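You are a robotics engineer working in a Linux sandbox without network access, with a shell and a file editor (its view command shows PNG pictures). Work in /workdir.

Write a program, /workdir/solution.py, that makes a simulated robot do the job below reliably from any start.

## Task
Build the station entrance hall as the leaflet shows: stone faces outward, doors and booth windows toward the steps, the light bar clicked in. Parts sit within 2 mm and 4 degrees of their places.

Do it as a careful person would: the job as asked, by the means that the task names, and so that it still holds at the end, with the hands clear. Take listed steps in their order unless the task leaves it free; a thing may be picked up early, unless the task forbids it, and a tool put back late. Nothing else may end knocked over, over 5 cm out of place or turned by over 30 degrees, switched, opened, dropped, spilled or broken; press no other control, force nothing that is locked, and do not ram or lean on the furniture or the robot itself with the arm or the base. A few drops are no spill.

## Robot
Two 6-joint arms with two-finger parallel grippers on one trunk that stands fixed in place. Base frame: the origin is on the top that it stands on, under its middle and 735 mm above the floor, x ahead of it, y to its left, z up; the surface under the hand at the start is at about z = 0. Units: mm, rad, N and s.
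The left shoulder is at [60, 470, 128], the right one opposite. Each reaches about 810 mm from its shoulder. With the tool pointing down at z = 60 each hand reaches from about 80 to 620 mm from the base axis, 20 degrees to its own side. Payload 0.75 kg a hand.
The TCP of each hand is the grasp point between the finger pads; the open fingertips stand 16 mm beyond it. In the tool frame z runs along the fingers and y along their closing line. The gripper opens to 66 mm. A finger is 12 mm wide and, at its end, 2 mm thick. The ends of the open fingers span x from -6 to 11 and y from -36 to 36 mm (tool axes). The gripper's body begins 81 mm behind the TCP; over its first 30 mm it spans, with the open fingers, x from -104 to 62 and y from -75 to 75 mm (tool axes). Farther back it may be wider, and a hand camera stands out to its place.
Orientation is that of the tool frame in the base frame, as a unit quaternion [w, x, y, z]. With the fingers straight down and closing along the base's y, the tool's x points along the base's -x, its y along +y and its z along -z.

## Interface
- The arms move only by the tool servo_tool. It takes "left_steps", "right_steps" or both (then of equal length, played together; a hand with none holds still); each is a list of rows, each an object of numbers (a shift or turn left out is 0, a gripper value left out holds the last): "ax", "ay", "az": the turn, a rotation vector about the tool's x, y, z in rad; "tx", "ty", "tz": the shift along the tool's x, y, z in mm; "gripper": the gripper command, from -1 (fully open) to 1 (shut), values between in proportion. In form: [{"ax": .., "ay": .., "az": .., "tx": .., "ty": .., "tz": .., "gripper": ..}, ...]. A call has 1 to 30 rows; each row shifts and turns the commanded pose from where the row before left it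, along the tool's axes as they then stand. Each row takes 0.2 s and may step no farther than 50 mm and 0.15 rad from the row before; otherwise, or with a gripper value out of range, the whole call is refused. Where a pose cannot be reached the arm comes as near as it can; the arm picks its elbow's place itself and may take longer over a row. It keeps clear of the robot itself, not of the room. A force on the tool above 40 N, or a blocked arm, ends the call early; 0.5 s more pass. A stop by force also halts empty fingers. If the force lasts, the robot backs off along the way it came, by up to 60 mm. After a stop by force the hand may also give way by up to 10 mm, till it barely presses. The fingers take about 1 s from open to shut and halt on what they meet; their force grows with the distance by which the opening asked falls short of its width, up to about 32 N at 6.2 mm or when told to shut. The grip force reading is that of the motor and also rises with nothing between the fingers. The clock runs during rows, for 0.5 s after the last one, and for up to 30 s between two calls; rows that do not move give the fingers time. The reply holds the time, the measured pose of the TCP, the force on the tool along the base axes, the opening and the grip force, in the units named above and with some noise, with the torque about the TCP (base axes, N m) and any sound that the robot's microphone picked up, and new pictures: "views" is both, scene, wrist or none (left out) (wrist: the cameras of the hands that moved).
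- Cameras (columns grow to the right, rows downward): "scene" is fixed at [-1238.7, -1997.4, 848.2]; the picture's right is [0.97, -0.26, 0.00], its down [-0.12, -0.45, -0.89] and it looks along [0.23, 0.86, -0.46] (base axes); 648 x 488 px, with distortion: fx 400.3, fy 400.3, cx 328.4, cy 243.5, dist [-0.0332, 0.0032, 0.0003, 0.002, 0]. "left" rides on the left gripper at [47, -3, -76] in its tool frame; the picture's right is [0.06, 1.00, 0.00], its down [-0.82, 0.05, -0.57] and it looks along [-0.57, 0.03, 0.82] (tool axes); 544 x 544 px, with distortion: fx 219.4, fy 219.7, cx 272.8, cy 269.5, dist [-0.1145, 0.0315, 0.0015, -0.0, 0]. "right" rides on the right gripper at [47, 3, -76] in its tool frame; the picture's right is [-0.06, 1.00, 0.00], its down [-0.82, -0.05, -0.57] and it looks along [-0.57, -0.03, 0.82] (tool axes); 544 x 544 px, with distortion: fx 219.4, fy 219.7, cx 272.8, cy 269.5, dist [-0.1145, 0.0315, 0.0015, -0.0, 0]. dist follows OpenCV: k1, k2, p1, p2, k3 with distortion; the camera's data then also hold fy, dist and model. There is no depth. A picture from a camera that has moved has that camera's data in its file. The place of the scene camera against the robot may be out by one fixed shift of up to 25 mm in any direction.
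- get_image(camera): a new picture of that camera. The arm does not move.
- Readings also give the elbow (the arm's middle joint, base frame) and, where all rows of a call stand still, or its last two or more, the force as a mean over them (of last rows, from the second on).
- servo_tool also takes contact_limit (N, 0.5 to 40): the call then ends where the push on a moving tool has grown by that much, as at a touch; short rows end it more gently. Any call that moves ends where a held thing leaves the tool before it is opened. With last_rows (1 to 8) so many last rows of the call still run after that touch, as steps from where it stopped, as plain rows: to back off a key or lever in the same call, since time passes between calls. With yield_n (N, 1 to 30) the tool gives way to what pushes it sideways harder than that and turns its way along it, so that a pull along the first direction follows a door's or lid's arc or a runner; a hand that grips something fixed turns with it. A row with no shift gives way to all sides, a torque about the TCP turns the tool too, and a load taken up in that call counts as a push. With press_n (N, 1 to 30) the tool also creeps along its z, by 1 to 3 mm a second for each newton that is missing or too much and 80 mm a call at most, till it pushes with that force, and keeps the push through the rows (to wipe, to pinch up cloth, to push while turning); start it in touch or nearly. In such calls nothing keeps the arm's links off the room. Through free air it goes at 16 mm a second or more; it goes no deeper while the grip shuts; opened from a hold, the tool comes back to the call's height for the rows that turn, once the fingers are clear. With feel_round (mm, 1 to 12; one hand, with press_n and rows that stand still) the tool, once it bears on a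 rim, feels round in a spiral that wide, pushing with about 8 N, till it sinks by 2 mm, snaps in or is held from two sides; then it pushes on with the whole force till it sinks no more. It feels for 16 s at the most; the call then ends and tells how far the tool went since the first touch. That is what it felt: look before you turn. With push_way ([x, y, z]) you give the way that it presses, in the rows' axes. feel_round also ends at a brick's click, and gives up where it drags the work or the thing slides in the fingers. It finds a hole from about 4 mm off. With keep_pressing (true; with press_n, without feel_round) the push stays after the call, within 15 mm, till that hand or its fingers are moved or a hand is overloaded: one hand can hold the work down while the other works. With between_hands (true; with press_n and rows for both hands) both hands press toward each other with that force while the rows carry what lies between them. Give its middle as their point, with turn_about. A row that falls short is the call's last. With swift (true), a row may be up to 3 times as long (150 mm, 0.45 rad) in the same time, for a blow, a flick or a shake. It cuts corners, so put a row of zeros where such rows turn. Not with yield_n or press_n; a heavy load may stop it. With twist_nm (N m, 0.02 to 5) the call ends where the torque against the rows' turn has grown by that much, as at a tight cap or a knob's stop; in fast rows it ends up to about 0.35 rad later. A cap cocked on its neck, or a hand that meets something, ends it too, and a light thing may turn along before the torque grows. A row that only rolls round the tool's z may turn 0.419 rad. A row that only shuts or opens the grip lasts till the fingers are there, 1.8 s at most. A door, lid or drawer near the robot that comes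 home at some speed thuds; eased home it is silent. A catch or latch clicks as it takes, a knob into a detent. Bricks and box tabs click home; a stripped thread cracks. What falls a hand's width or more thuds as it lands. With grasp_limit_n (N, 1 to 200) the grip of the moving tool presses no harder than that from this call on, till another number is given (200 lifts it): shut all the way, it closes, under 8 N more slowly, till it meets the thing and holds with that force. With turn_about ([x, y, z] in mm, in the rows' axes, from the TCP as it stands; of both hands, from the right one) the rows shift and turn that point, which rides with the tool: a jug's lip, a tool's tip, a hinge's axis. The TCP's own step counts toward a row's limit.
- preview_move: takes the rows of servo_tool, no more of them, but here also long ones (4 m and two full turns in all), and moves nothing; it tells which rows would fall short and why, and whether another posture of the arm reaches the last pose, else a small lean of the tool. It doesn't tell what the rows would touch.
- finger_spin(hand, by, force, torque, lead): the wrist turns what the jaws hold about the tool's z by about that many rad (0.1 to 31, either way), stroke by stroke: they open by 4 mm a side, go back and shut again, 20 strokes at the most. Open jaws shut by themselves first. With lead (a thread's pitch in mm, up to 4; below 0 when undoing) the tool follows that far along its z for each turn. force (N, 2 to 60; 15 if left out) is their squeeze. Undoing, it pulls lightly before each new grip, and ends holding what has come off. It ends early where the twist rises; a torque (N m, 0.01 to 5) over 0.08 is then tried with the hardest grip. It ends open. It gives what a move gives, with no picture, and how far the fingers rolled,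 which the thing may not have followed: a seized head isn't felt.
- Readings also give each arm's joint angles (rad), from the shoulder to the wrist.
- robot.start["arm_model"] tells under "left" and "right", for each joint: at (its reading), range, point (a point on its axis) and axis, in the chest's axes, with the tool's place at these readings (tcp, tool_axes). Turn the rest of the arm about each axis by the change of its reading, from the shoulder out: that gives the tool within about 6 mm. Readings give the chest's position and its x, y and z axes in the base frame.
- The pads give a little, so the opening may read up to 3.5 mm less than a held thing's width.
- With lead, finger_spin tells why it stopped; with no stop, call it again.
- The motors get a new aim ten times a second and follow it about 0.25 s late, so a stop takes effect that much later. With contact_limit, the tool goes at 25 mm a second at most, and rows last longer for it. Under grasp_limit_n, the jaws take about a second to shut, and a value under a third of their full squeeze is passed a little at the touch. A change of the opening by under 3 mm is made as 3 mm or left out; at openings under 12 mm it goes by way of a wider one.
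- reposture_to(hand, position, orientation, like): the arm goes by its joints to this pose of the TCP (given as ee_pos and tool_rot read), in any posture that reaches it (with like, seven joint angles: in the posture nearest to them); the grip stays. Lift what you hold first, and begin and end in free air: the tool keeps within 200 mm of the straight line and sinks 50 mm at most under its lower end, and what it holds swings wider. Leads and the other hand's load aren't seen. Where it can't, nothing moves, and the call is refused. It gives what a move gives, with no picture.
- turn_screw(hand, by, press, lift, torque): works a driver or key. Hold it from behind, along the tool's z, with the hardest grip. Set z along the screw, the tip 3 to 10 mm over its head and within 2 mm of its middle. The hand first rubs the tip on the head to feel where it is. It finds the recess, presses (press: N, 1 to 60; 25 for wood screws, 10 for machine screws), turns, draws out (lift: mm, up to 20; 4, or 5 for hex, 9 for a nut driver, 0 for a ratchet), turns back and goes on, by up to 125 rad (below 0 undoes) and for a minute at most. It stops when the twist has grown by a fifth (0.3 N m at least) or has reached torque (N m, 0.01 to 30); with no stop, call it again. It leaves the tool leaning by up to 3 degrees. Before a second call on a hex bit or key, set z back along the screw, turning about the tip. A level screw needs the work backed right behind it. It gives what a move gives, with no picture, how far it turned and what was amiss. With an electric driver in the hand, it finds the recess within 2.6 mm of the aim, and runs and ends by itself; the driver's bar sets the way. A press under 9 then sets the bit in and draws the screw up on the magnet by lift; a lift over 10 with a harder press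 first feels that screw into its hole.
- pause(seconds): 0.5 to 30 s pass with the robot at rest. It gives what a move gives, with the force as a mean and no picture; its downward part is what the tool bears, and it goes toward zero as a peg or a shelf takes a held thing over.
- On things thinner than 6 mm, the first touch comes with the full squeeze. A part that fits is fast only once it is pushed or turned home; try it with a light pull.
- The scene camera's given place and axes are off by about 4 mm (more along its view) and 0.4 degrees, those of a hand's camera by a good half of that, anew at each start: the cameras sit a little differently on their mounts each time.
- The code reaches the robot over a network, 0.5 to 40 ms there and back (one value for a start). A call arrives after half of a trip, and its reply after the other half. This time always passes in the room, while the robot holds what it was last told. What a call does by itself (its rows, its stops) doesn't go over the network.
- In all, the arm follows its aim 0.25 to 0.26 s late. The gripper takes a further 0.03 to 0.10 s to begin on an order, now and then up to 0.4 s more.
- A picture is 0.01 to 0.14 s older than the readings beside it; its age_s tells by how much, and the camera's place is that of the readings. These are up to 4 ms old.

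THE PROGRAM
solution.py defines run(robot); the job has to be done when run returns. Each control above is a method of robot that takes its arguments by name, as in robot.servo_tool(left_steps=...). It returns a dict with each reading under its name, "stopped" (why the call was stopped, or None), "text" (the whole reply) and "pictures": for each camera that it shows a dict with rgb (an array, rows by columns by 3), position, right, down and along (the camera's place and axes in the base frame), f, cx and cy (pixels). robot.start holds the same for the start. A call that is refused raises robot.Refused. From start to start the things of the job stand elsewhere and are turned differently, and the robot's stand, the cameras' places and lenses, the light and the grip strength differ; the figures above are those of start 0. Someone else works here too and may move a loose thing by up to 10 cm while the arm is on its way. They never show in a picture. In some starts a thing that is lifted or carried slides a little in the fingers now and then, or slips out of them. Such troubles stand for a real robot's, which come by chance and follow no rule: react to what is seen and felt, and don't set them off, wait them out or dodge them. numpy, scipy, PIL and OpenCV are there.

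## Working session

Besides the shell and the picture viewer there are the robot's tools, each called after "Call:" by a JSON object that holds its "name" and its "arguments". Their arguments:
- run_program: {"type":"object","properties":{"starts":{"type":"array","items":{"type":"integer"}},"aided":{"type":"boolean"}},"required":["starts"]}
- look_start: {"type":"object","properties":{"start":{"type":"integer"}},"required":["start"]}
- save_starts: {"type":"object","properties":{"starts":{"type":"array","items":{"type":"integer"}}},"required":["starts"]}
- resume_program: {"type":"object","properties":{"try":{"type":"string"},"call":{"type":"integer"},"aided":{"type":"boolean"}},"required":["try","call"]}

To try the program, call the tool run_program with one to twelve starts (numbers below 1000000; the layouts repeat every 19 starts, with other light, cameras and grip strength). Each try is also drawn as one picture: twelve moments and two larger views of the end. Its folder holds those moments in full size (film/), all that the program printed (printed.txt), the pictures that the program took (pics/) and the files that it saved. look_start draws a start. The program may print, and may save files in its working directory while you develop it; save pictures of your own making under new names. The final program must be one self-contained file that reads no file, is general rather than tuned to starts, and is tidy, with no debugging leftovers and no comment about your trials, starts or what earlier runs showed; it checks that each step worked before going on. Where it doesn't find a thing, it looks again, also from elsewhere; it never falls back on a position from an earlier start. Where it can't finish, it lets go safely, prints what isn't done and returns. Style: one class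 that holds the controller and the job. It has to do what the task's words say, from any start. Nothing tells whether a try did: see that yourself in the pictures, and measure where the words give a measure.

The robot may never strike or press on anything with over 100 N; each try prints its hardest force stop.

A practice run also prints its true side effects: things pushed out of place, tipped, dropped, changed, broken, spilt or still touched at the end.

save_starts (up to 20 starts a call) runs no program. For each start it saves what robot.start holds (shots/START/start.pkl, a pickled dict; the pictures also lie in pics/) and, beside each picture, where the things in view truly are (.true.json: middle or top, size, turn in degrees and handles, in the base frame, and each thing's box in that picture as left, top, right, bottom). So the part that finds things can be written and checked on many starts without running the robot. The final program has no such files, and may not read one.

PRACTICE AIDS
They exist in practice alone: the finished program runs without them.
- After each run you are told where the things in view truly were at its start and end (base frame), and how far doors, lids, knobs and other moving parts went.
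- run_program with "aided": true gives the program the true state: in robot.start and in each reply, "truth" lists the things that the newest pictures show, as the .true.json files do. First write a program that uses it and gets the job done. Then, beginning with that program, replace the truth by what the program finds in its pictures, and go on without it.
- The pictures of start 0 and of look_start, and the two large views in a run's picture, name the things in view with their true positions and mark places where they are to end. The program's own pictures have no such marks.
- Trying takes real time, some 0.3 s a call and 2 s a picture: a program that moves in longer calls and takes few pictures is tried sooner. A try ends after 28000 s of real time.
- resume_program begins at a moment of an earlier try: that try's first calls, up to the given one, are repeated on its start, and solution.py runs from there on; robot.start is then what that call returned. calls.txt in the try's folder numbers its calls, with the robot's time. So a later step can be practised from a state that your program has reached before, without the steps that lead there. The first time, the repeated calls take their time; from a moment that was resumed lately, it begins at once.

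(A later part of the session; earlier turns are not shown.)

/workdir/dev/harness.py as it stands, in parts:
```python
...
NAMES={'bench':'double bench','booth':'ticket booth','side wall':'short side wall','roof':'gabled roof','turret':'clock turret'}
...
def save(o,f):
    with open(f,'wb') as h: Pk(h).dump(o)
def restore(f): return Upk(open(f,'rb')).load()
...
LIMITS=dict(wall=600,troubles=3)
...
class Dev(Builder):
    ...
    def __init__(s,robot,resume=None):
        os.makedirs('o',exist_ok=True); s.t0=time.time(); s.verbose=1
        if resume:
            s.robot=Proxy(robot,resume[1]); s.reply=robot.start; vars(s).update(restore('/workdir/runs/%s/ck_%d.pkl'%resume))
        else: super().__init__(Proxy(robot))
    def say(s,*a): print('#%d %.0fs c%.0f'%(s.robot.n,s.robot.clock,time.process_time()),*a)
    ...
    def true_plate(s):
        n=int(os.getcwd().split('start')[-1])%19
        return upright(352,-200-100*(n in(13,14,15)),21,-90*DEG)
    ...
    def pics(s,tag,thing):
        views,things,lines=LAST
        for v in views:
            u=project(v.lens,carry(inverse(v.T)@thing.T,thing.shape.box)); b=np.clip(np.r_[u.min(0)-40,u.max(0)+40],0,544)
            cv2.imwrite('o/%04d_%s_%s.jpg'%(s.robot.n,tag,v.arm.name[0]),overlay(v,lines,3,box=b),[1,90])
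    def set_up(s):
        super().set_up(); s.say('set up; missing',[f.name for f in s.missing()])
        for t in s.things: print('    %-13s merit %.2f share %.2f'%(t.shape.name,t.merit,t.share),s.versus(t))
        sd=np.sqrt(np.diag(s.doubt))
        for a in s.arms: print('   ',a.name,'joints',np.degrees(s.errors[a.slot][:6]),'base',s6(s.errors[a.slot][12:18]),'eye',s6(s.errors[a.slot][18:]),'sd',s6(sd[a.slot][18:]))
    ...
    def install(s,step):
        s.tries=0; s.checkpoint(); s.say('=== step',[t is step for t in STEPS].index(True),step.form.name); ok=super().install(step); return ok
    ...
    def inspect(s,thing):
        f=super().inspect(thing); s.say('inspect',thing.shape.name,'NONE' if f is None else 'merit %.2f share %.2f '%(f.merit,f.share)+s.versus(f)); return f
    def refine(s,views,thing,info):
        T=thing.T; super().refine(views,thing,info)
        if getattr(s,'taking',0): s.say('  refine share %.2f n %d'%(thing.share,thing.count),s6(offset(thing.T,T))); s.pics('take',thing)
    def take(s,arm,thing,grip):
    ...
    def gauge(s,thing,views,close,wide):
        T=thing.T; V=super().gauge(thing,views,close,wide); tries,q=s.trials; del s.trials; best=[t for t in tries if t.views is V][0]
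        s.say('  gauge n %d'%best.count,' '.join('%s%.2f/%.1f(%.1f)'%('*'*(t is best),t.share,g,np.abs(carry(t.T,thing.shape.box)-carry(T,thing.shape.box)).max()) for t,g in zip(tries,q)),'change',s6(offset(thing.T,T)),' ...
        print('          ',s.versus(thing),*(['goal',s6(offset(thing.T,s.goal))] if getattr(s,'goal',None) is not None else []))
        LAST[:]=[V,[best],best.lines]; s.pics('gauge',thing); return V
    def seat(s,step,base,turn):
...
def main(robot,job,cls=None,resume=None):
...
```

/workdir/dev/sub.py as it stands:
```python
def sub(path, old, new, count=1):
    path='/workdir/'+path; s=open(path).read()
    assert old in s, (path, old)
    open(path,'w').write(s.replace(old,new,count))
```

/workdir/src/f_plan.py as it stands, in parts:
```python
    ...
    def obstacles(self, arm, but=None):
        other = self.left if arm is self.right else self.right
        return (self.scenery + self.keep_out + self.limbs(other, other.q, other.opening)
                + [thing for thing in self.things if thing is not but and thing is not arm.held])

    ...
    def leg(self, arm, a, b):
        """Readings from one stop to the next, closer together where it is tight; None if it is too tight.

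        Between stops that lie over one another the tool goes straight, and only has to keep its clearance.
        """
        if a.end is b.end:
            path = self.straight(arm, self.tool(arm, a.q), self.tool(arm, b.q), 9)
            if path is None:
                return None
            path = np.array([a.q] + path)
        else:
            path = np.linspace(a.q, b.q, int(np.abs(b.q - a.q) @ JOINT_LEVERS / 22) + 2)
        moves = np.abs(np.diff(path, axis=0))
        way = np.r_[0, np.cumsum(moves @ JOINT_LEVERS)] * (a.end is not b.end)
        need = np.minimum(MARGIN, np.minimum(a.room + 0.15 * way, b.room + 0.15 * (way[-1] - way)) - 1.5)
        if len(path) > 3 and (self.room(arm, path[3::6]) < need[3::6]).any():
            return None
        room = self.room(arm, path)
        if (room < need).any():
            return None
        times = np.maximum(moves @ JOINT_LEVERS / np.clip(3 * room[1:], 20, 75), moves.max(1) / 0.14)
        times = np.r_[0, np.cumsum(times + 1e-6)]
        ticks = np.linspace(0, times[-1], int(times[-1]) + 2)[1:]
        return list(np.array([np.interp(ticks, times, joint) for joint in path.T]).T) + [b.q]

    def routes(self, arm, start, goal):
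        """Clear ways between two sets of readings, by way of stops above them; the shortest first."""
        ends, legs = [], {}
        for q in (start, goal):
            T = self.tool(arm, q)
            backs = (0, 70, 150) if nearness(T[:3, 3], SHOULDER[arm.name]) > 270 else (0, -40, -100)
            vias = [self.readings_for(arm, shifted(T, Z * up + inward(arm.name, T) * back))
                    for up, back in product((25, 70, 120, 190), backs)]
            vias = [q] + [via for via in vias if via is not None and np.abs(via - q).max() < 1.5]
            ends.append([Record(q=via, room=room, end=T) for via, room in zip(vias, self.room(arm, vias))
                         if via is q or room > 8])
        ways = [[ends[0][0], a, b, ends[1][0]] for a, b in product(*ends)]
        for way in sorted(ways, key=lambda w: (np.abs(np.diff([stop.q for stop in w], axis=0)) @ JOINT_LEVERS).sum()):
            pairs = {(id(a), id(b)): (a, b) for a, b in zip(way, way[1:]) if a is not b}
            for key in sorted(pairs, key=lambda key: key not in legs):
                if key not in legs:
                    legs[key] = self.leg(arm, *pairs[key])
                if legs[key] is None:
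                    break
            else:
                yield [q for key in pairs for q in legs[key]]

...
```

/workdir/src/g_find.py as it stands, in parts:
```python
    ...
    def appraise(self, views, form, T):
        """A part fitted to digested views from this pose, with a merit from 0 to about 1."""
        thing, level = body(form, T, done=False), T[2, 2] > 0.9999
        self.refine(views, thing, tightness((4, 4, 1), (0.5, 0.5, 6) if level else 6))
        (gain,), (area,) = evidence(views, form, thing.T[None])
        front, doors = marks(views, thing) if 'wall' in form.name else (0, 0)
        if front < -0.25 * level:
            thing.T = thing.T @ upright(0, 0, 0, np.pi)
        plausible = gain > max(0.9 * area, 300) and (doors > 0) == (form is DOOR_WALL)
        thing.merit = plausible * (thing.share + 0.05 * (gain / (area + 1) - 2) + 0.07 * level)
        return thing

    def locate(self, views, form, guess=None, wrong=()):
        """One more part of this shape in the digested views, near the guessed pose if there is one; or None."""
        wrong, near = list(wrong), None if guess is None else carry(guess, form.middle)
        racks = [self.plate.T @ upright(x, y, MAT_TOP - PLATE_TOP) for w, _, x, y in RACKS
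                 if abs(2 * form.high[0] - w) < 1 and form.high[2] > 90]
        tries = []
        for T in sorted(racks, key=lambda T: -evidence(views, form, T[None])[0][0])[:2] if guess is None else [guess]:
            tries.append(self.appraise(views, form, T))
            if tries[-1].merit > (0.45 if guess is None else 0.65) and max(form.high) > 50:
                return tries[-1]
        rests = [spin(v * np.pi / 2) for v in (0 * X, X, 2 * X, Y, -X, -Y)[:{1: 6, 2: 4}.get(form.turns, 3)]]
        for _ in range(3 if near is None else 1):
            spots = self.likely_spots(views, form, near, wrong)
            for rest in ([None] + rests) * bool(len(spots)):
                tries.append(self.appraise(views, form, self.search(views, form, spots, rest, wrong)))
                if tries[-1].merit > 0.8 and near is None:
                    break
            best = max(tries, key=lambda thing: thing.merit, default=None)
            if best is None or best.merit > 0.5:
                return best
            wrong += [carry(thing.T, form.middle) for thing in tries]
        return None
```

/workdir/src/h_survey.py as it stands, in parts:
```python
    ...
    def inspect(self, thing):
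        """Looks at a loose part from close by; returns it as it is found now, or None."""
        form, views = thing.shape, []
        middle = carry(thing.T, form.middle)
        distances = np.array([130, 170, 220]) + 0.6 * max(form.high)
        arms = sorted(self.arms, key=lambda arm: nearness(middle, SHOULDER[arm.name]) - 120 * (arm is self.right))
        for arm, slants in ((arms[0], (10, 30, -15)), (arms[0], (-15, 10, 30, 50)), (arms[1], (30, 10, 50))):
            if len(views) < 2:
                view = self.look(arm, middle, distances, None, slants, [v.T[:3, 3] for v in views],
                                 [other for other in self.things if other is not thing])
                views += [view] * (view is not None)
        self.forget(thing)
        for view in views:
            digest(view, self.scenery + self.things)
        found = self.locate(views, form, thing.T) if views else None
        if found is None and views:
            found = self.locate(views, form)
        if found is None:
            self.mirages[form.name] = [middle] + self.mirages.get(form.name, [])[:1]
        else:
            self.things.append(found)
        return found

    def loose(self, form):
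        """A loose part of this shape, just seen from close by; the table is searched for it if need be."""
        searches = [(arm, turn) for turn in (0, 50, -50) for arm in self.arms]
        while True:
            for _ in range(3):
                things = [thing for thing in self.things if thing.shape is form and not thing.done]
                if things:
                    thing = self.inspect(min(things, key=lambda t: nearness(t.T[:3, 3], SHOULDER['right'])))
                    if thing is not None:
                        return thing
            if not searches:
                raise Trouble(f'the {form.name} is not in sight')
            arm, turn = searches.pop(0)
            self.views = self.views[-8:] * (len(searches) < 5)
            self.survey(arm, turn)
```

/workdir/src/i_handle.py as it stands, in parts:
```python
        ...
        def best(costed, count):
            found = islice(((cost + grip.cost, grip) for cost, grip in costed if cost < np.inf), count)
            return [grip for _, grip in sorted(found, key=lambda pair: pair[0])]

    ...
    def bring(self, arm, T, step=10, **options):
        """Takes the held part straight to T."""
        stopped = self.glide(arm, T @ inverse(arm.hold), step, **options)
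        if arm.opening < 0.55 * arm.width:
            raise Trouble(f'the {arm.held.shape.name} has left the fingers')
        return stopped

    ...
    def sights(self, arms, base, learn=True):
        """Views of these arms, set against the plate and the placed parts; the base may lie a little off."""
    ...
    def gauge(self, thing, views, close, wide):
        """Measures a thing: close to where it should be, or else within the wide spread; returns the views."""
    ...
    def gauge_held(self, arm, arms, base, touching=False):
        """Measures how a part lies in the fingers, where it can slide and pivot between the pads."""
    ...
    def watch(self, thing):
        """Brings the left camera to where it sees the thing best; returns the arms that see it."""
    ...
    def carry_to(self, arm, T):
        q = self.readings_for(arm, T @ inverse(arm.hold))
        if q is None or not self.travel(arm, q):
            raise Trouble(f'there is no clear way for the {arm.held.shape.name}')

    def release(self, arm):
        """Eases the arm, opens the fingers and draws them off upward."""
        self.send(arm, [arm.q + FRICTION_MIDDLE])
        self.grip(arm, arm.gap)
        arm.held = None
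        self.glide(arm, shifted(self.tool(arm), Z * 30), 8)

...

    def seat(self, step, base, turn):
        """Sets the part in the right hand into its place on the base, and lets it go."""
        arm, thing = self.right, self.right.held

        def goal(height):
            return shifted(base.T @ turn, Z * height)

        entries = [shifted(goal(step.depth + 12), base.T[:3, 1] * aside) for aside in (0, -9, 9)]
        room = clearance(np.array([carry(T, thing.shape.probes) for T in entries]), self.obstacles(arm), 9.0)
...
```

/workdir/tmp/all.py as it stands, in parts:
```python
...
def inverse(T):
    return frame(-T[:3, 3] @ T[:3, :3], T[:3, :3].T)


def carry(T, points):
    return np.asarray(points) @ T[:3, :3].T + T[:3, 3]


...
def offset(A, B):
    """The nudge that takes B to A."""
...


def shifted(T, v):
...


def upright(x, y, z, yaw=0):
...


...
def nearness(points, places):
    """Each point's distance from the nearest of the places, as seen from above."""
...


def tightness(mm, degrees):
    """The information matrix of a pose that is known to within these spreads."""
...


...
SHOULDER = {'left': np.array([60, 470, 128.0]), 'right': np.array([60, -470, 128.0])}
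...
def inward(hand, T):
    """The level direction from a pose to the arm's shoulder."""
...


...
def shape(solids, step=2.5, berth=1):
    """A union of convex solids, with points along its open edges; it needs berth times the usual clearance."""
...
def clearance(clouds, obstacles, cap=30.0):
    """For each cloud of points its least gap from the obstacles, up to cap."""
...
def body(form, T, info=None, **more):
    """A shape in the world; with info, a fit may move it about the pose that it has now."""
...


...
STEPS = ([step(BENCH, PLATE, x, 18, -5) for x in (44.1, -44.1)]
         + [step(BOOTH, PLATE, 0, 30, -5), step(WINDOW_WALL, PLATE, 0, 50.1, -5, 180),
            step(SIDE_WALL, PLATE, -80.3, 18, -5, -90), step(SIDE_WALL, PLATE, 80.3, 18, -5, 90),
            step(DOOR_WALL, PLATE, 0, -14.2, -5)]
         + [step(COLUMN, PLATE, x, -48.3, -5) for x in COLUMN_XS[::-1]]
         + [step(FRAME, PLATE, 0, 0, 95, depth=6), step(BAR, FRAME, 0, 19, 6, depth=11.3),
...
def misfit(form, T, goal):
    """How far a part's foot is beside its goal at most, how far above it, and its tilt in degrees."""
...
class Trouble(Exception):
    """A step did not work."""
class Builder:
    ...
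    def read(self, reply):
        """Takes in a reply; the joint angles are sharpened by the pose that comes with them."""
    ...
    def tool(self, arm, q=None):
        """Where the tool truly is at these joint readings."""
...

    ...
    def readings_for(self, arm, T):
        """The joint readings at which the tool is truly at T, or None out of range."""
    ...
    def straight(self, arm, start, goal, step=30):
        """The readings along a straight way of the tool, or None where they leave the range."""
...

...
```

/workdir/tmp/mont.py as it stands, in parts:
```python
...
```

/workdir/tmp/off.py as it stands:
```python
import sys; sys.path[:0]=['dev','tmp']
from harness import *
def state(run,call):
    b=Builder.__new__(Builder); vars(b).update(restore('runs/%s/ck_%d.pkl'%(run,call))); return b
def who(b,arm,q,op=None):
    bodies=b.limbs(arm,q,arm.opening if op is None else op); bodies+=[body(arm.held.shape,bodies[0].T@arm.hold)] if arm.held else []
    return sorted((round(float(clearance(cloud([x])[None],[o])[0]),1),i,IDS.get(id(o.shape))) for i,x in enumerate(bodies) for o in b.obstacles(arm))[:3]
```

```bash
cd /workdir
python - <<'E'
import sys; sys.path.insert(0,'dev')
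from sub import sub
sub('src/f_plan.py','''        Between stops that lie over one another the tool goes straight, and only has to keep its clearance.
        """
        if a.end is b.end:
            path = self.straight(arm, self.tool(arm, a.q), self.tool(arm, b.q), 9)
            if path is None:
                return None
            path = np.array([a.q] + path)
''','''        From an end to a stop above it the tool rises before it bends aside, and only has to keep its clearance.
        """
        if a.end is b.end:
            rise = a.rise + b.rise
            path = [self.readings_for(arm, shifted(a.end, rise * (t ** 2.5, t ** 2.5, t)))
                    for t in np.linspace(0, 1, int(np.abs(rise).sum() / 9) + 2)]
            if any(q is None for q in path):
                return None
            path = np.array(path[::-1] if a.rise.any() else path)
''')
sub('src/f_plan.py','''            vias = [self.readings_for(arm, shifted(T, Z * up + inward(arm.name, T) * back))
                    for up, back in product((25, 70, 120, 190), backs)]
            vias = [q] + [via for via in vias if via is not None and np.abs(via - q).max() < 1.5]
            ends.append([Record(q=via, room=room, end=T) for via, room in zip(vias, self.room(arm, vias))
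                         if via is q or room > 8])
''','''            rises = [Z * up + inward(arm.name, T) * back for up, back in product((25, 70, 120, 190), backs)]
            stops = [Record(q=q, rise=0 * Z, end=T)]
            stops += [Record(q=via, rise=rise, end=T) for rise in rises for via in [self.readings_for(arm, shifted(T, rise))]
                      if via is not None and np.abs(via - q).max() < 1.5]
            for stop, room in zip(stops, self.room(arm, [stop.q for stop in stops])):
                stop.room = room
            ends.append([stop for stop in stops if stop.q is q or stop.room > 8])
''')
s=open('src/i_handle.py').read()
i=s.index('    def seat(self, step, base, turn):')
s=s[:i]+'''    def peck(self, arm, goal, depth):
        """Feels lightly for the seat with the held part, some times over; True once its foot is past the rim."""
        thing, lead = arm.held, 0.6 * inward(arm.name, goal)
        for _ in range(6):
            self.bring(arm, shifted(goal, Z * (depth - 1.5) + lead), rest=1, touching=True)
            miss = offset(thing.T, goal)[:3]
            if np.abs(miss[:2]).max() < 1.2 or miss[2] < depth - 0.7:
                self.bring(arm, shifted(goal, Z * (depth - 3.2) + lead), touching=True)
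                if offset(thing.T, goal)[2] < depth - 1.4:
                    return True
            lead = np.clip(lead - 0.25 * miss * (1, 1, 0), -1.5, 1.5)
            self.bring(arm, shifted(goal, Z * (depth + 3) + lead))
        return False

    def seat(self, step, base, turn):
        """Sets the part in the right hand into its place on the base, and lets it go."""
        arm, thing = self.right, self.right.held

        def goal(height=0):
            return shifted(base.T @ turn, Z * height)

        def home():
            aside, above, tilt = misfit(step.form, thing.T, goal())
            return thing.share > 0.4 and aside < 2.6 and above < 2 and tilt < 3

        entries = [shifted(goal(step.depth + 12), base.T[:3, 1] * aside) for aside in (0, -9, 9)]
        room = clearance(np.array([carry(T, thing.shape.probes) for T in entries]), self.obstacles(arm), 9.0)
        self.carry_to(arm, entries[room.argmax()])
        arms = self.watch(thing)
        self.gauge_held(arm, arms, base)
        self.bring(arm, shifted(entries[room.argmax()], -Z * 6))
        for _ in range(6):
            self.bring(arm, goal(step.depth + 4), rest=1)
            self.gauge_held(arm, arms, base)
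            if self.peck(arm, goal(), step.depth):
                self.bring(arm, goal(-2), 3, rest=1, touching=True)
                self.gauge_held(arm, arms, base, True)
                if home():
                    break
                self.bring(arm, shifted(thing.T, Z * max(step.depth + 3 - offset(thing.T, goal())[2], 3)))
        else:
            raise Trouble(f'the {step.form.name} does not go into its place')
        self.release(arm)
        thing.T = goal()
        self.gauge(thing, self.sights(arms, base), tightness(0.7, 0.7), tightness(3, 4))
        if not home():
            raise Trouble(f'the {step.form.name} has not stayed in its place')
        thing.T = thing.prior = goal()
        thing.done = True
'''
open('src/i_handle.py','w').write(s)
sub('src/h_survey.py','''        else:
            self.things.append(found)
        return found
''','''        else:
            if 'wall' in form.name and found.T[:3, 1] @ thing.T[:3, 1] < -0.9:
                found.T = found.T @ upright(0, 0, 0, np.pi)
            self.things.append(found)
        return found
''')
sub('src/h_survey.py','''                    thing = self.inspect(min(things, key=lambda t: nearness(t.T[:3, 3], SHOULDER['right'])))
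                    if thing is not None:
''','''                    thing = min(things, key=lambda t: nearness(t.T[:3, 3], SHOULDER['right']))
                    thing = thing if thing.racked else self.inspect(thing)
                    if thing is not None:
                        thing.racked = False
''')
sub('src/g_find.py',"body(form, T, done=False)","body(form, T, done=False, racked=False)")
sub('src/g_find.py','''                return tries[-1]
        rests''','''                tries[-1].racked = guess is None
                return tries[-1]
        rests''')
sub('dev/harness.py',"        LAST[:]=[V,[best],best.lines]; s.pics('gauge',thing); return V","        LAST[:]=[V,[best],best.lines]; s.pics('gauge',thing); s.dump('gauge',thing,views); return V")
sub('dev/harness.py',"s.pics('take',thing)","s.pics('take',thing); s.dump('take',thing,views)")
sub('dev/harness.py',"    def set_up(s):","""    def dump(s,tag,thing,views):
        os.makedirs('g',exist_ok=True); W=s.plate.T@inverse(s.true_plate()); c=carry(inverse(W)@thing.T,thing.shape.middle)
        C=[t for t in s.robot.last if t['name']==NAMES.get(thing.shape.name,thing.shape.name)]; t=min(C,key=lambda t:np.linalg.norm(t['centre']-c)) if C else None
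        save(dict(name=thing.shape.name,T=thing.T,W=W,truth=t,held=thing is s.right.held,goal=getattr(s,'goal',None),others=[body(b.shape,b.T) for b in s.scenery+s.things if b is not thing],
             views=[Record(T=v.T,lens=v.lens,screens=v.screens,hand=v.arm.name,jpg=cv2.imencode('.jpg',v.image.astype(np.uint8),[1,97,cv2.IMWRITE_JPEG_SAMPLING_FACTOR,cv2.IMWRITE_JPEG_SAMPLING_FACTOR_444])[1]) for v in views]),'g/%04d_%s_%s.pkl'%(s.robot.n,tag,thing.shape.name.replace(' ','')))
    def set_up(s):""")
sub('dev/harness.py',"""vars(s).update(restore('/workdir/runs/%s/ck_%d.pkl'%resume))""","""vars(s).update(restore('/workdir/runs/%s/ck_%d.pkl'%resume))
            for t in s.things: t.racked=getattr(t,'racked',t.shape.high[2]>90 and not t.done)""")
E
cat > solution.py <<'E'
import sys; sys.path.insert(0,'/workdir/dev')
from harness import *
def job(b):
    LIMITS['wall']=1500
    for step in STEPS[3:]:
        if not b.install(step): break
def run(robot): main(robot,job,resume=('025_start10',210))
E
python -c "
import sys; sys.path[:0]=['dev','tmp']
from off import *
b=state('025_start10',228); arm=b.right
T=shifted(b.plate.T@STEPS[3].place,Z*17+b.plate.T[:3,1]*9); q=b.readings_for(arm,T@inverse(arm.hold))
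t=time.time(); p=next(b.routes(arm,arm.q,q)); print(len(p),time.time()-t,b.room(arm,p))"
```

```text
41 0.9930243492126465 [30.   30.   30.   30.   30.   30.   30.   30.   30.   30.   30.   30.   30.   30.   30.   30.   30.   30.   30.   30.   30.   30.   30.   30.   30.   30.   30.   30.
 30.   30.   30.   30.   30.   30.   30.   30.   26.27 12.12 12.12 12.   12.  ]
```

Call:
{"name": "resume_program", "arguments": {"try": "025_start10", "call": 210, "aided": true}}

```text
start 10: the program ran to its end; ended at 637 s after 254 calls; force stops 0; side effects: none; picture: runs/026_start10/film.png
truly, at the start (base frame, mm): window wall middle [405.0, 35.0, 59.0], turned -90.0 degrees; door wall middle [350.0, 35.0, 59.0], turned -90.0 degrees; short side wall middle [295.0, 85.0, 59.0], turned -90.0 degrees; double bench middle [151.0, -40.0, 9.0], turned 2.0 degrees; short side wall middle [295.0, -15.0, 59.0], turned -90.0 degrees; double bench middle [115.0, -336.0, 9.0], turned -47.0 degrees; ticket booth middle [117.0, 28.0, 18.0], turned -178.0 degrees; column middle [235.0, 135.0, 62.0], turned -90.0 degrees; column middle [235.0, 95.0, 62.0], turned -90.0 degrees; column middle [235.0, 55.0, 62.0], turned -90.0 degrees; column middle [235.0, 15.0, 62.0], turned -90.0 degrees; column middle [235.0, -25.0, 62.0], turned -90.0 degrees; column middle [235.0, -65.0, 62.0], turned -90.0 degrees; ceiling frame middle [275.0, -435.0, 20.0], turned -90.0 degrees; gabled roof middle [430.0, -450.0, 31.0], turned -90.0 degrees; clock turret middle [474.0, -186.0, 31.0], turned -12.0 degrees
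truly, at the end (base frame, mm): window wall middle [402.0, -200.0, 66.0], turned 90.0 degrees; door wall middle [350.0, 35.0, 59.0], turned -90.0 degrees; short side wall middle [138.0, 34.0, 5.0], turned 3.0 degrees; double bench middle [370.0, -156.0, 25.0], turned 90.0 degrees; short side wall middle [370.0, -120.0, 66.0], turned -179.0 degrees; double bench middle [370.0, -243.0, 25.0], turned -90.0 degrees; ticket booth middle [382.0, -200.0, 34.0], turned -90.0 degrees; column middle [235.0, 135.0, 62.0], turned -90.0 degrees; column middle [235.0, 95.0, 62.0], turned -90.0 degrees; column middle [235.0, 55.0, 62.0], turned -90.0 degrees; column middle [235.0, 15.0, 62.0], turned -90.0 degrees; ceiling frame middle [275.0, -435.0, 20.0], turned -90.0 degrees; gabled roof middle [430.0, -450.0, 31.0], turned -90.0 degrees; light bar middle [128.0, -170.0, 4.0], turned 83.0 degrees; stepped podium middle [343.0, -200.0, 15.0], turned -90.0 degrees; green project board middle [450.0, -200.0, 8.0], turned -90.0 degrees
KeyboardInterrupt: too many troubles
```

```bash
cd /workdir; cat > tmp/lg.sh <<'E'
#!/bin/bash
# lg.sh RUN [from] [to] : compact log
grep -v '^ *File\|^    [a-z~^]\|^ *~\|^ *\^' runs/$1*/log.txt | sed -n "${2:-1},${3:-400}p" | sed 's/ c[0-9]* / /; s/  */ /g' | cut -c1-${W:-170}
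E
chmod +x tmp/lg.sh; tmp/lg.sh 026
```

```text
#210 306s === step 3 window wall
#212 311s take right window wall point [ 0 0 92] axis [0. 1. 0.] cost 0.4 tool z [ 0.02 0.34 -0.94] x [0.05 0.94 0.34]
#217 323s refine share 0.78 n 484 [-1.7 -1.2 0.7 | 0.0 0.0 -0.0]
#219 324s refine share 0.73 n 386 [0.2 -0.1 0.2 | 0.0 0.0 -0.0]
#223 328s taken opening 4.6 [1.4 0.0 1.6 | -0.0 0.2 0.0]
#230 344s gauge n 779 *0.77/1.2(0.8) 0.77/1.1(0.8) 0.77/1.2(0.9) change [0.7 0.6 -0.0 | 0.0 -0.5 -0.1] cams 0.3/0.81 0.4/0.79
 at (409.3 -199.2 82.2) yaw 89.1 tilt 0.8 truth [ 409. -199. 82.] 89 1 goal [7.5 1.0 16.2 | 0.7 -0.3 -0.9]
#231 347s bring to 11.0 -> [10.0 1.0 11.8 | 0.5 -0.4 -0.4] F [-1.7 -1.1 -0.1]
#232 348s bring to 9.0 -> [-0.4 -1.9 5.9 | -0.3 0.3 -0.2] F [ 4.2 3.6 -1. ]
#234 348s gauge n 751 *0.75/1.1(0.5) 0.74/1.1(0.5) 0.74/1.6(2.0) change [0.2 0.3 0.2 | 0.2 0.1 -0.1] cams 0.3/0.82 0.8/0.75
 at (402.1 -201.4 72.0) yaw 89.8 tilt 0.3 truth [ 402. -202. 72.] 90 1 goal [-0.3 -1.6 6.0 | -0.2 0.2 -0.2]
#235 351s bring to 3.5 -> [-0.4 -1.9 5.3 | -0.2 -0.1 -0.2] F [3.5 3.3 2.5]
#236 351s bring to 8.0 -> [-3.5 -1.3 6.5 | -0.1 0.5 -0.2] F [-1.6 -3.4 -1.8]
#237 352s bring to 3.5 -> [0.1 1.1 5.7 | 0.2 -0.3 0.2] F [0. 0.3 5.8]
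#238 353s bring to 1.8 -> [0.1 1.1 5.7 | 0.2 -0.3 0.2] F [-1. -1.6 5.8]
#239 354s bring to 8.0 -> [-2.5 -1.0 6.9 | -0.4 0.4 -0.1] F [-3.5 -3.3 -1.5]
#240 355s bring to 3.5 -> [0.8 0.7 1.8 | 0.2 -0.2 0.1] F [1.9 2.5 0.4]
#241 356s bring to 1.8 -> [0.8 0.5 1.6 | 0.2 -0.2 0.1] F [ 0. 0.8 -0.6]
#242 357s bring to -2.0 -> [1.4 1.2 0.5 | 0.4 -0.2 -0.2] F [-0.4 1.3 8.7]
#244 357s gauge n 692 *0.78/1.4(0.6) 0.78/1.4(0.6) 0.77/1.4(0.6) change [0.1 -0.6 0.0 | -0.4 0.1 0.1] cams 0.4/0.75 0.8/0.77
 at (403.2 -199.7 66.4) yaw 89.9 tilt 0.1 truth [ 403. -200. 66.] 90 1 goal [1.2 0.3 0.4 | 0.0 -0.1 -0.1]
#249 361s gauge n 879 *0.85/1.1(1.3) 0.85/1.2(1.3) 0.84/1.2(1.2) change [1.0 0.2 0.9 | -0.1 -0.3 -0.2] cams 0.4/0.82 0.7/0.79
 at (402.8 -199.7 66.9) yaw 89.8 tilt 0.3 truth [ 402. -200. 66.] 90 0 goal [1.0 0.2 0.9 | -0.1 -0.3 -0.2]
#249 361s === step 4 side wall
#252 369s take right side wall point [ 0 0 92] axis [0. 1. 0.] cost 0.1 tool z [ 0.01 0.17 -0.98] x [0.04 0.98 0.17]
#256 377s refine share 0.77 n 100 [-0.4 -0.7 -0.1 | 0.0 0.0 -0.9]
#258 378s refine share 0.75 n 110 [1.3 0.2 0.5 | 0.0 0.0 -0.9]
#261 381s taken opening 4.3 [-0.1 0.0 0.1 | -0.0 0.1 0.0]
#268 399s gauge n 231 *0.71/1.7(3.0) 0.73/1.7(3.1) 0.69/1.9(5.4) change [0.7 0.0 2.9 | 0.1 -0.1 -1.1] cams 0.9/0.76 0.2/0.78
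 at (359.5 -119.1 85.8) yaw 178.5 tilt 0.6 truth [ 360. -119. 86.] 180 0 goal [-10.3 1.6 19.8 | 0.6 -0.1 -1.5]
#269 401s bring to 11.0 -> [-8.5 0.4 11.8 | 0.2 -0.3 -0.2] F [1.5 1. 1.2]
#270 402s bring to 9.0 -> [-2.9 -0.1 8.6 | -0.0 0.7 0.0] F [-2.6 -2.7 -0.3]
#272 402s gauge n 213 *0.66/1.6(0.3) 0.67/1.4(5.5) 0.67/1.8(0.7) change [-0.3 -0.1 0.2 | -0.1 0.1 -0.1] cams 0.5/0.75 0.3/0.74
 at (367.7 -119.8 75.0) yaw 179.8 tilt 0.6 truth [ 368. -120. 75.] -179 1 goal [-2.8 -0.0 9.0 | -0.1 0.6 -0.2]
#273 404s bring to 3.5 -> [1.6 1.2 5.2 | 0.2 -0.3 0.1] F [-0.1 0.3 6. ]
#274 405s bring to 8.0 -> [-2.5 -1.7 5.5 | -0.0 0.3 -0.3] F [3.1 3.8 0.3]
#275 406s bring to 3.5 -> [0.3 -1.4 5.6 | -0.0 -0.2 0.1] F [-1.4 -0.4 4.6]
#276 407s bring to 8.0 -> [-1.2 -0.8 6.2 | -0.3 -0.0 0.2] F [-2.5 -4.5 -1.6]
#277 408s bring to 3.5 -> [0.1 1.0 4.2 | 0.2 0.1 -0.0] F [-0.1 0.6 4. ]
#278 408s bring to 1.8 -> [0.4 0.7 1.8 | 0.1 -0.3 -0.1] F [-0.5 0.2 2.1]
#279 410s bring to -2.0 -> [0.4 0.7 0.6 | 0.3 -0.0 -0.1] F [-1.7 -1.2 7.8]
#281 410s gauge n 150 *0.74/1.4(0.6) 0.71/1.4(2.1) 0.71/1.7(0.8) change [-0.4 0.5 0.1 | 0.2 0.2 -0.3] cams 0.5/0.72 0.2/0.79
 at (370.2 -118.8 66.4) yaw 179.6 tilt 0.6 truth [ 370. -120. 66.] -179 0 goal [0.1 1.4 0.4 | 0.6 0.1 -0.4]
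#286 414s gauge n 209 *0.80/1.4(0.3) 0.67/1.4(0.7) 0.69/1.4(1.4) change [-0.1 -0.2 0.3 | -0.1 0.0 0.1] cams 0.4/0.77 0.3/0.77
 at (369.9 -119.8 66.3) yaw -179.9 tilt 0.1 truth [ 370. -120. 66.] -179 0 goal [-0.1 -0.2 0.3 | -0.1 0.0 0.1]
#286 414s === step 5 side wall
#289 421s take right side wall point [ 0 0 92] axis [-0. -1. -0.] cost 0.4 tool z [ 0.02 0.34 -0.94] x [-0.04 -0.94 -0.34]
#293 427s refine share 0.61 n 172 [-2.9 -0.2 -0.1 | 0.0 0.0 -1.5]
#295 428s refine share 0.51 n 175 [2.2 -0.9 0.2 | 0.0 0.0 -1.2]
#299 432s taken opening 4.3 [-1.8 -0.0 0.5 | 0.0 -0.4 -0.0]
#306 446s gauge n 240 *0.76/1.6(1.0) 0.77/1.7(1.1) 0.79/1.6(1.2) change [0.3 0.5 -0.2 | 0.5 -0.4 -1.2] cams 1.1/0.73 1.9/0.75
 at (359.2 -282.0 80.4) yaw -1.8 tilt 1.3 truth [ 360. -281. 80.] -1 1 goal [-10.9 -0.0 14.4 | 1.3 0.0 -1.8]
#307 449s bring to 11.0 -> [-12.2 -0.5 8.5 | 0.3 0.3 0.4] F [-4.7 -2.2 -0.4]
#308 450s bring to 9.0 -> [0.6 -0.1 8.5 | 0.2 0.2 0.1] F [-4.3 -1.7 -1.1]
#310 450s gauge n 138 *0.80/1.5(1.1) 0.81/1.4(1.4) 0.64/1.5(4.6) change [-0.3 -0.8 0.1 | -0.6 0.2 -0.8] cams 0.8/0.69 1.1/0.74
 at (370.9 -280.7 74.4) yaw -0.6 tilt 0.5 truth [ 371. -280. 75.] 1 1 goal [0.5 -0.7 8.4 | -0.3 0.4 -0.6]
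#311 453s bring to 3.5 -> [1.8 0.2 4.9 | 0.3 -0.5 -0.1] F [2.9 2.1 0.6]
#312 454s bring to 8.0 -> [-0.1 0.8 8.2 | 0.1 -0.6 -0.0] F [-1. -0.9 -2.5]
#313 455s bring to 3.5 -> [0.1 0.5 4.9 | 0.2 -0.2 0.0] F [0.7 0.5 6. ]
#314 456s bring to 1.8 -> [0.0 0.4 4.8 | 0.2 -0.2 0.0] F [ 1. -0.8 10.4]
#315 456s bring to 8.0 -> [-1.2 -0.2 8.4 | 0.0 0.3 0.0] F [ 0. -0.7 -2.3]
#316 457s bring to 3.5 -> [0.3 -0.5 4.1 | -0.0 -0.4 0.0] F [ 2.8 1.3 10.1]
#317 458s bring to 1.8 -> [0.3 0.2 4.0 | 0.2 -0.4 -0.2] F [ 3.2 0. 11. ]
#318 459s bring to 8.0 -> [-3.4 0.6 9.1 | -0.0 0.2 -0.1] F [ 0.3 0.1 -1.3]
#319 460s bring to 3.5 -> [0.7 -0.3 4.5 | 0.2 -0.5 0.4] F [0.3 0.3 4.4]
#320 460s bring to 1.8 -> [0.2 -0.3 4.1 | 0.5 -0.1 -0.2] F [-1.6 0.6 5.6]
#321 461s bring to 8.0 -> [-1.5 0.5 7.8 | 0.1 -0.0 0.2] F [-0.6 -0.3 -2. ]
#322 462s bring to 3.5 -> [1.2 0.3 4.7 | 0.0 -0.5 0.1] F [ 0.5 -0.6 5.4]
#323 463s bring to 1.8 -> [1.2 0.4 4.7 | 0.4 -0.3 -0.0] F [0.6 0.1 9.6]
#324 463s bring to 8.0 -> [-0.8 -1.4 7.3 | -0.1 0.1 -0.1] F [-0.2 -0.8 -1.2]
#325 464s bring to 3.5 -> [0.1 2.1 5.1 | 0.7 -0.6 0.1] F [ 4.2 2. -0.1]
#326 465s bring to 8.0 -> [-1.4 -0.0 7.6 | 0.2 -0.1 0.2] F [-4. -1.3 -1.5]
#327 466s bring to 9.0 -> [-0.1 0.4 8.9 | 0.2 -0.0 0.2] F [-4.6 -1.9 -0.1]
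#329 466s gauge n 146 *0.78/1.8(1.0) 0.78/1.8(1.0) 0.78/1.8(1.4) change [0.3 -1.0 -0.8 | -0.5 -0.1 0.1] cams 1.1/0.70 1.2/0.74
 at (369.9 -280.7 74.3) yaw 0.4 tilt 0.5 truth [ 370. -279. 75.] 2 0 goal [0.1 -0.8 8.3 | -0.5 -0.2 0.3]
#330 469s bring to 3.5 -> [1.4 0.4 4.3 | 0.0 -0.4 -0.1] F [-0.1 0.2 4.1]
#331 470s bring to 8.0 -> [-2.0 0.1 7.8 | 0.2 0.3 -0.1] F [ 0. 0.1 -2.5]
#332 470s bring to 3.5 -> [1.6 -0.2 4.2 | 0.1 -0.4 0.0] F [ 1. -1. 7.5]
#333 471s bring to 1.8 -> [1.6 -0.2 4.2 | 0.1 -0.4 0.0] F [-0.3 -1.3 7.5]
#334 472s bring to 8.0 -> [-0.6 -0.3 7.7 | 0.0 -0.1 0.1] F [-0.8 -0.2 -2. ]
#335 473s bring to 3.5 -> [0.1 0.8 4.2 | 0.1 -0.3 -0.3] F [ 0.6 -0.5 4.9]
#336 474s bring to 1.8 -> [0.2 0.9 4.2 | 0.2 -0.3 -0.1] F [0.2 1.2 7.2]
#337 474s bring to 8.0 -> [-2.3 -3.5 8.0 | -0.4 -0.1 0.2] F [ 0. 0.2 -2.3]
#338 475s bring to 3.5 -> [0.7 -0.4 4.1 | 0.4 -0.2 -0.4] F [-0.3 1.4 6.8]
#339 476s bring to 1.8 -> [0.8 -0.8 4.0 | 0.3 -0.3 -0.1] F [-1.1 -1.8 9.8]
#340 477s bring to 8.0 -> [-1.5 -2.0 8.0 | -0.3 -0.0 -0.1] F [ 0.4 -0.4 -2.3]
#341 478s bring to 3.5 -> [0.2 1.5 4.2 | 0.4 -0.3 -0.0] F [1.6 0.3 6.8]
#342 478s bring to 1.8 -> [0.3 1.7 4.0 | 0.5 -0.3 -0.0] F [ 0.8 0.2 10.4]
#343 479s bring to 8.0 -> [-0.1 -0.8 7.8 | -0.0 -0.2 0.1] F [ 0.3 -0.4 -1.5]
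#344 480s bring to 3.5 -> [-0.1 1.8 4.1 | 0.3 -0.0 -0.1] F [ 1. -0.8 5.5]
#345 480s bring to 1.8 -> [-0.1 1.6 4.1 | 0.4 -0.2 0.1] F [4.6 2.9 1.5]
#346 481s bring to 8.0 -> [-0.9 -2.0 10.0 | -0.1 -0.1 -0.3] F [-0.8 -0.3 -1.8]
#347 482s bring to 9.0 -> [-1.3 2.7 9.2 | 0.3 0.4 0.2] F [-2.7 -2.4 -1.4]
#349 482s gauge n 148 *0.79/1.7(1.0) 0.77/1.7(1.1) 0.74/1.8(3.0) change [-0.6 0.8 0.9 | 0.3 0.2 -0.4] cams 0.6/0.68 1.0/0.73
 at (368.6 -276.9 75.8) yaw -0.3 tilt 0.9 truth [ 369. -276. 76.] 2 1 goal [-1.8 4.0 9.8 | 0.6 0.6 -0.3]
#350 485s bring to 3.5 -> [1.3 1.4 4.9 | 0.3 -0.6 -0.1] F [3.3 2. 1.2]
#351 486s bring to 8.0 -> [-0.8 -0.8 7.7 | 0.1 0.0 0.3] F [-0.9 -0.6 -2.1]
#352 487s bring to 3.5 -> [1.7 -0.6 4.6 | 0.1 -0.5 -0.3] F [0.2 0.3 7.3]
#353 487s bring to 8.0 -> [-0.0 -1.4 7.3 | 0.0 -0.2 -0.2] F [-0.5 -0.3 -1.3]
#354 488s bring to 3.5 -> [0.4 -0.4 4.3 | 0.2 -0.3 0.3] F [1.3 0. 5.9]
#355 489s bring to 1.8 -> [0.4 -0.4 4.3 | 0.2 -0.3 0.1] F [-0.4 -0.4 7.4]
#356 490s bring to 8.0 -> [-1.2 -1.6 7.5 | -0.1 -0.2 0.2] F [ 0.2 0.5 -2.2]
#357 491s bring to 3.5 -> [-1.1 1.4 4.6 | 0.4 -0.1 -0.1] F [ 1.9 -0.1 7.4]
#358 491s bring to 8.0 -> [-1.4 -0.7 8.3 | -0.1 0.1 -0.1] F [-1.1 -1.2 -2.2]
#359 492s bring to 3.5 -> [-0.0 -0.6 4.3 | 0.1 -0.3 -0.1] F [1.5 1. 5.3]
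#360 493s bring to 1.8 -> [0.1 -0.5 4.2 | 0.1 -0.4 -0.2] F [0. 1.2 7.9]
#361 494s bring to 8.0 -> [-2.3 -1.0 5.0 | 0.0 0.3 0.2] F [-3.3 -2.1 -1.1]
#362 495s bring to 3.5 -> [-2.2 -0.7 4.8 | -0.0 0.2 0.3] F [-1.2 -1.1 5.2]
#363 495s bring to 8.0 -> [0.1 0.1 8.8 | 0.0 -0.0 0.2] F [-0.5 0.2 -1.8]
#364 496s bring to 9.0 -> [0.6 0.2 9.7 | 0.1 -0.1 0.2] F [-0.5 0.5 -2.1]
#366 496s gauge n 146 *0.80/1.6(0.4) 0.80/1.6(0.5) 0.75/1.6(4.9) change [0.4 -0.2 -0.3 | -0.0 -0.2 0.2] cams 0.9/0.68 0.9/0.74
 at (370.8 -280.8 75.6) yaw 0.5 tilt 0.4 truth [ 371. -279. 76.] 2 0 goal [1.1 -0.4 9.6 | 0.1 -0.3 0.5]
#367 499s bring to 3.5 -> [-0.1 1.1 4.8 | 0.2 0.0 -0.5] F [1. 0.5 5.1]
#368 500s bring to 1.8 -> [-0.1 1.1 4.8 | 0.2 0.0 -0.3] F [ 0.1 1.3 10.5]
#369 501s bring to 8.0 -> [-0.3 -0.7 8.1 | -0.1 0.1 -0.1] F [-0.3 0.1 -2.7]
#370 502s bring to 3.5 -> [-0.1 1.2 4.7 | 0.5 0.0 -0.1] F [0.2 0.7 5.8]
#371 502s bring to 8.0 -> [-2.0 -0.4 8.5 | -0.1 0.2 -0.1] F [ 0.6 0. -1.9]
#372 503s bring to 3.5 -> [2.0 -0.3 4.4 | 0.2 -0.5 -0.0] F [0.2 1. 7. ]
#373 504s bring to 8.0 -> [-0.2 1.2 8.1 | 0.4 0.1 0.0] F [-0.7 0.3 -2.1]
#374 505s bring to 3.5 -> [1.9 -1.7 4.8 | -0.2 -0.6 -0.1] F [4.4 1.3 0.5]
#375 506s bring to 8.0 -> [-0.8 0.0 8.7 | 0.2 -0.2 -0.1] F [-0.1 0.4 -2.6]
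#376 506s bring to 3.5 -> [0.8 -0.9 4.2 | 0.0 -0.6 0.2] F [1.8 0.4 6.4]
#377 507s bring to 1.8 -> [-0.4 -0.8 3.9 | -0.0 -0.3 0.0] F [ 0.3 -1.3 5.6]
#378 508s bring to 8.0 -> [-1.2 -0.8 7.5 | -0.1 -0.0 -0.0] F [ 0.2 -0.1 -2.8]
#379 509s bring to 3.5 -> [-0.1 0.7 4.7 | 0.2 -0.4 0.1] F [ 1.5 -1.1 4.4]
#380 510s bring to 1.8 -> [-0.1 0.7 4.7 | 0.2 -0.4 0.1] F [1.2 0.1 8.3]
#381 510s bring to 8.0 -> [-1.9 -0.2 8.3 | 0.1 0.1 0.1] F [-1.1 0. -2.5]
#382 511s bring to 9.0 -> [-1.1 1.2 8.0 | 0.2 0.2 0.1] F [-3.8 -1.6 -0.3]
#384 511s gauge n 152 *0.79/1.7(0.2) 0.79/1.7(0.3) 0.75/1.8(2.8) change [0.1 -0.1 0.1 | -0.1 0.1 -0.2] cams 0.6/0.69 0.8/0.73
 at (369.0 -279.0 73.9) yaw -0.2 tilt 0.3 truth [ 369. -278. 75.] 2 0 goal [-1.3 1.4 8.0 | 0.1 0.3 -0.2]
#385 514s bring to 3.5 -> [0.6 0.5 4.6 | 0.3 -0.2 -0.1] F [2.2 1.9 8.8]
#386 515s bring to 1.8 -> [1.3 0.6 4.5 | 0.4 -0.4 -0.0] F [ 2.8 0.2 11. ]
#387 516s bring to 8.0 -> [-1.0 -2.2 8.1 | -0.2 -0.1 0.1] F [ 0.6 -0.3 -2.4]
#388 516s bring to 3.5 -> [0.1 0.1 4.2 | 0.2 -0.6 -0.5] F [-0.6 -1.7 6.3]
#389 517s bring to 1.8 -> [0.4 0.1 4.3 | 0.2 -0.3 0.1] F [-3.5 -2.1 5. ]
#390 518s bring to 8.0 -> [-0.4 -0.8 7.4 | 0.0 -0.2 0.2] F [-0.1 -0.8 -3.1]
#391 519s bring to 3.5 -> [-0.7 1.5 4.5 | 0.3 -0.1 -0.3] F [ 1.2 -1.1 6.1]
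#392 520s bring to 8.0 -> [-0.3 -1.0 7.0 | -0.1 -0.0 -0.2] F [-1.1 1. -2.1]
#393 520s bring to 3.5 -> [0.5 -1.2 3.9 | -0.0 -0.1 -0.3] F [1.5 1.5 6.4]
#394 521s bring to 1.8 -> [0.6 -0.8 3.7 | 0.1 -0.1 -0.2] F [ 1.5 -0.3 9.7]
#395 522s bring to 8.0 -> [-0.9 -0.9 8.4 | -0.2 -0.0 -0.3] F [ 0.2 0. -1.5]
#396 523s bring to 3.5 -> [0.3 1.6 4.5 | 0.4 -0.2 0.3] F [ 1.1 -1.2 5.3]
#397 523s bring to 8.0 -> [-0.4 -1.4 8.3 | -0.1 0.2 0.3] F [-0.6 -0.1 -2.9]
#398 524s bring to 3.5 -> [1.5 0.8 5.6 | 0.8 -0.5 -0.4] F [ 3. 0.6 -0.4]
#399 525s bring to 8.0 -> [-0.5 -1.9 7.9 | 0.1 -0.1 -0.2] F [-3.2 -1.7 -1.4]
#400 526s bring to 9.0 -> [-0.6 0.3 9.3 | 0.1 -0.1 -0.0] F [-3.8 -2.8 -0.6]
#402 526s gauge n 154 *0.78/1.8(0.6) 0.78/1.7(0.7) 0.80/1.9(0.7) change [-0.6 -0.1 0.0 | 0.0 0.3 0.4] cams 0.9/0.69 0.7/0.74
 at (369.2 -280.2 75.6) yaw 0.4 tilt 0.2 truth [ 369. -279. 76.] 2 0 goal [-0.9 0.2 9.6 | 0.1 0.1 0.4]
#403 529s bring to 3.5 -> [1.0 0.9 4.8 | 0.1 -0.2 -0.1] F [1.2 0.9 6.8]
#404 530s bring to 1.8 -> [0.9 0.8 4.7 | 0.0 -0.2 -0.2] F [0.1 0.9 6.9]
#405 530s bring to 8.0 -> [-4.2 -1.9 6.0 | -0.2 0.7 -0.0] F [3.1 1.4 0. ]
#406 531s bring to 3.5 -> [0.3 -0.0 4.5 | 0.1 -0.2 -0.2] F [-0.7 0.1 5.2]
#407 532s bring to 1.8 -> [0.3 0.0 4.5 | 0.1 -0.2 -0.2] F [0.5 0.4 9.8]
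#408 533s bring to 8.0 -> [-0.4 -0.7 10.0 | 0.0 0.0 0.2] F [ 1.3 0.5 -1.6]
#409 534s bring to 3.5 -> [1.5 0.8 4.7 | 0.2 -0.4 -0.5] F [2.7 0.3 4.1]
#410 534s bring to 8.0 -> [-0.3 0.1 7.5 | 0.2 -0.1 -0.1] F [-0.6 0.6 -2.5]
#411 535s bring to 3.5 -> [1.1 -0.8 4.6 | 0.0 -0.4 -0.1] F [-0.1 0.3 7.7]
#412 536s bring to 1.8 -> [0.9 0.1 4.5 | 0.3 -0.4 -0.2] F [ 0.1 -0.5 8.9]
#413 537s bring to 8.0 -> [-2.7 -0.6 8.4 | -0.2 -0.1 0.2] F [ 0.2 0.2 -2.4]
#414 538s bring to 3.5 -> [-1.0 1.7 4.7 | 0.5 -0.2 -0.3] F [1.1 0.1 5. ]
#415 538s bring to 8.0 -> [-1.8 -1.7 5.6 | 0.0 0.1 -0.1] F [-3.4 -1.1 -1.2]
#416 539s bring to 3.5 -> [0.6 -1.3 4.9 | 0.1 -0.3 -0.1] F [ 1.2 -1.2 5.4]
#417 540s bring to 8.0 -> [-2.2 0.9 8.6 | 0.4 0.3 -0.1] F [-0.3 -0.2 -2.3]
Trying again: the side wall does not go into its place.
#420 547s set down at [ 218. -230. 9.] up [0. 0. 1.]
#423 552s gauge n 129 *0.67/2.3(1.7) 0.67/2.2(2.3) 0.61/2.6(11.5) change [0.6 -1.1 1.4 | -0.7 -0.4 0.8] cams 0.6/0.77
 at (214.4 -228.3 80.9) yaw -86.5 tilt 1.2 truth [ 215. -229. 80.] -85 1
#434 566s inspect side wall merit 0.52 share 0.50 at (216.1 -226.5 58.8) yaw 92.1 tilt 174.7 truth [ 215. -227. 59.] -86 0 BAD
Trying again: no grip is found for the side wall.
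#443 590s inspect side wall merit 0.54 share 0.51 at (216.0 -226.8 58.4) yaw 91.5 tilt 175.0 truth [ 215. -227. 59.] -86 0 BAD
#445 597s take right side wall point [ 0 0 70] axis [-1. -0. -0.] cost 8.5 tool z [-0.71 0.02 -0.71] x [ 0.71 -0.02 -0.71]
#450 612s refine share 0.66 n 182 [1.0 -0.7 1.6 | -0.1 2.0 2.6]
#452 614s refine share 0.65 n 182 [0.6 -0.1 -1.1 | 0.1 1.2 -0.3]
#455 617s taken opening 44.6 [-0.9 -0.0 -0.1 | -0.0 -0.1 0.0]
#455 617s set down at [152. -16. 6.] up [0. 1. 0.]
#459 631s gauge n 154 *0.54/-0.2(1.4) 0.52/-0.3(2.2) 0.51/-0.0(6.6) change [-0.0 -0.8 0.1 | 0.7 -0.4 -0.2] cams 0.0/0.00
 at (135.1 29.1 21.7) yaw -177.3 tilt 90.2 truth [136. 29. 20.] 3 87
Traceback (most recent call last):
KeyboardInterrupt: too many troubles
#464 637s END wall 423 rss 291 MB
```

```bash
cd /workdir; python tmp/mont.py tmp/m.png 4 1 runs/026_start10/o/0293_take_r.jpg runs/026_start10/o/0329_gauge_r.jpg runs/026_start10/o/0329_gauge_l.jpg runs/026_start10/o/0272_gauge_l.jpg; python -c "
import cv2; i=cv2.imread('/workdir/tmp/m.png'); print(i.shape)"
```

```text
(765, 1500, 3)
```

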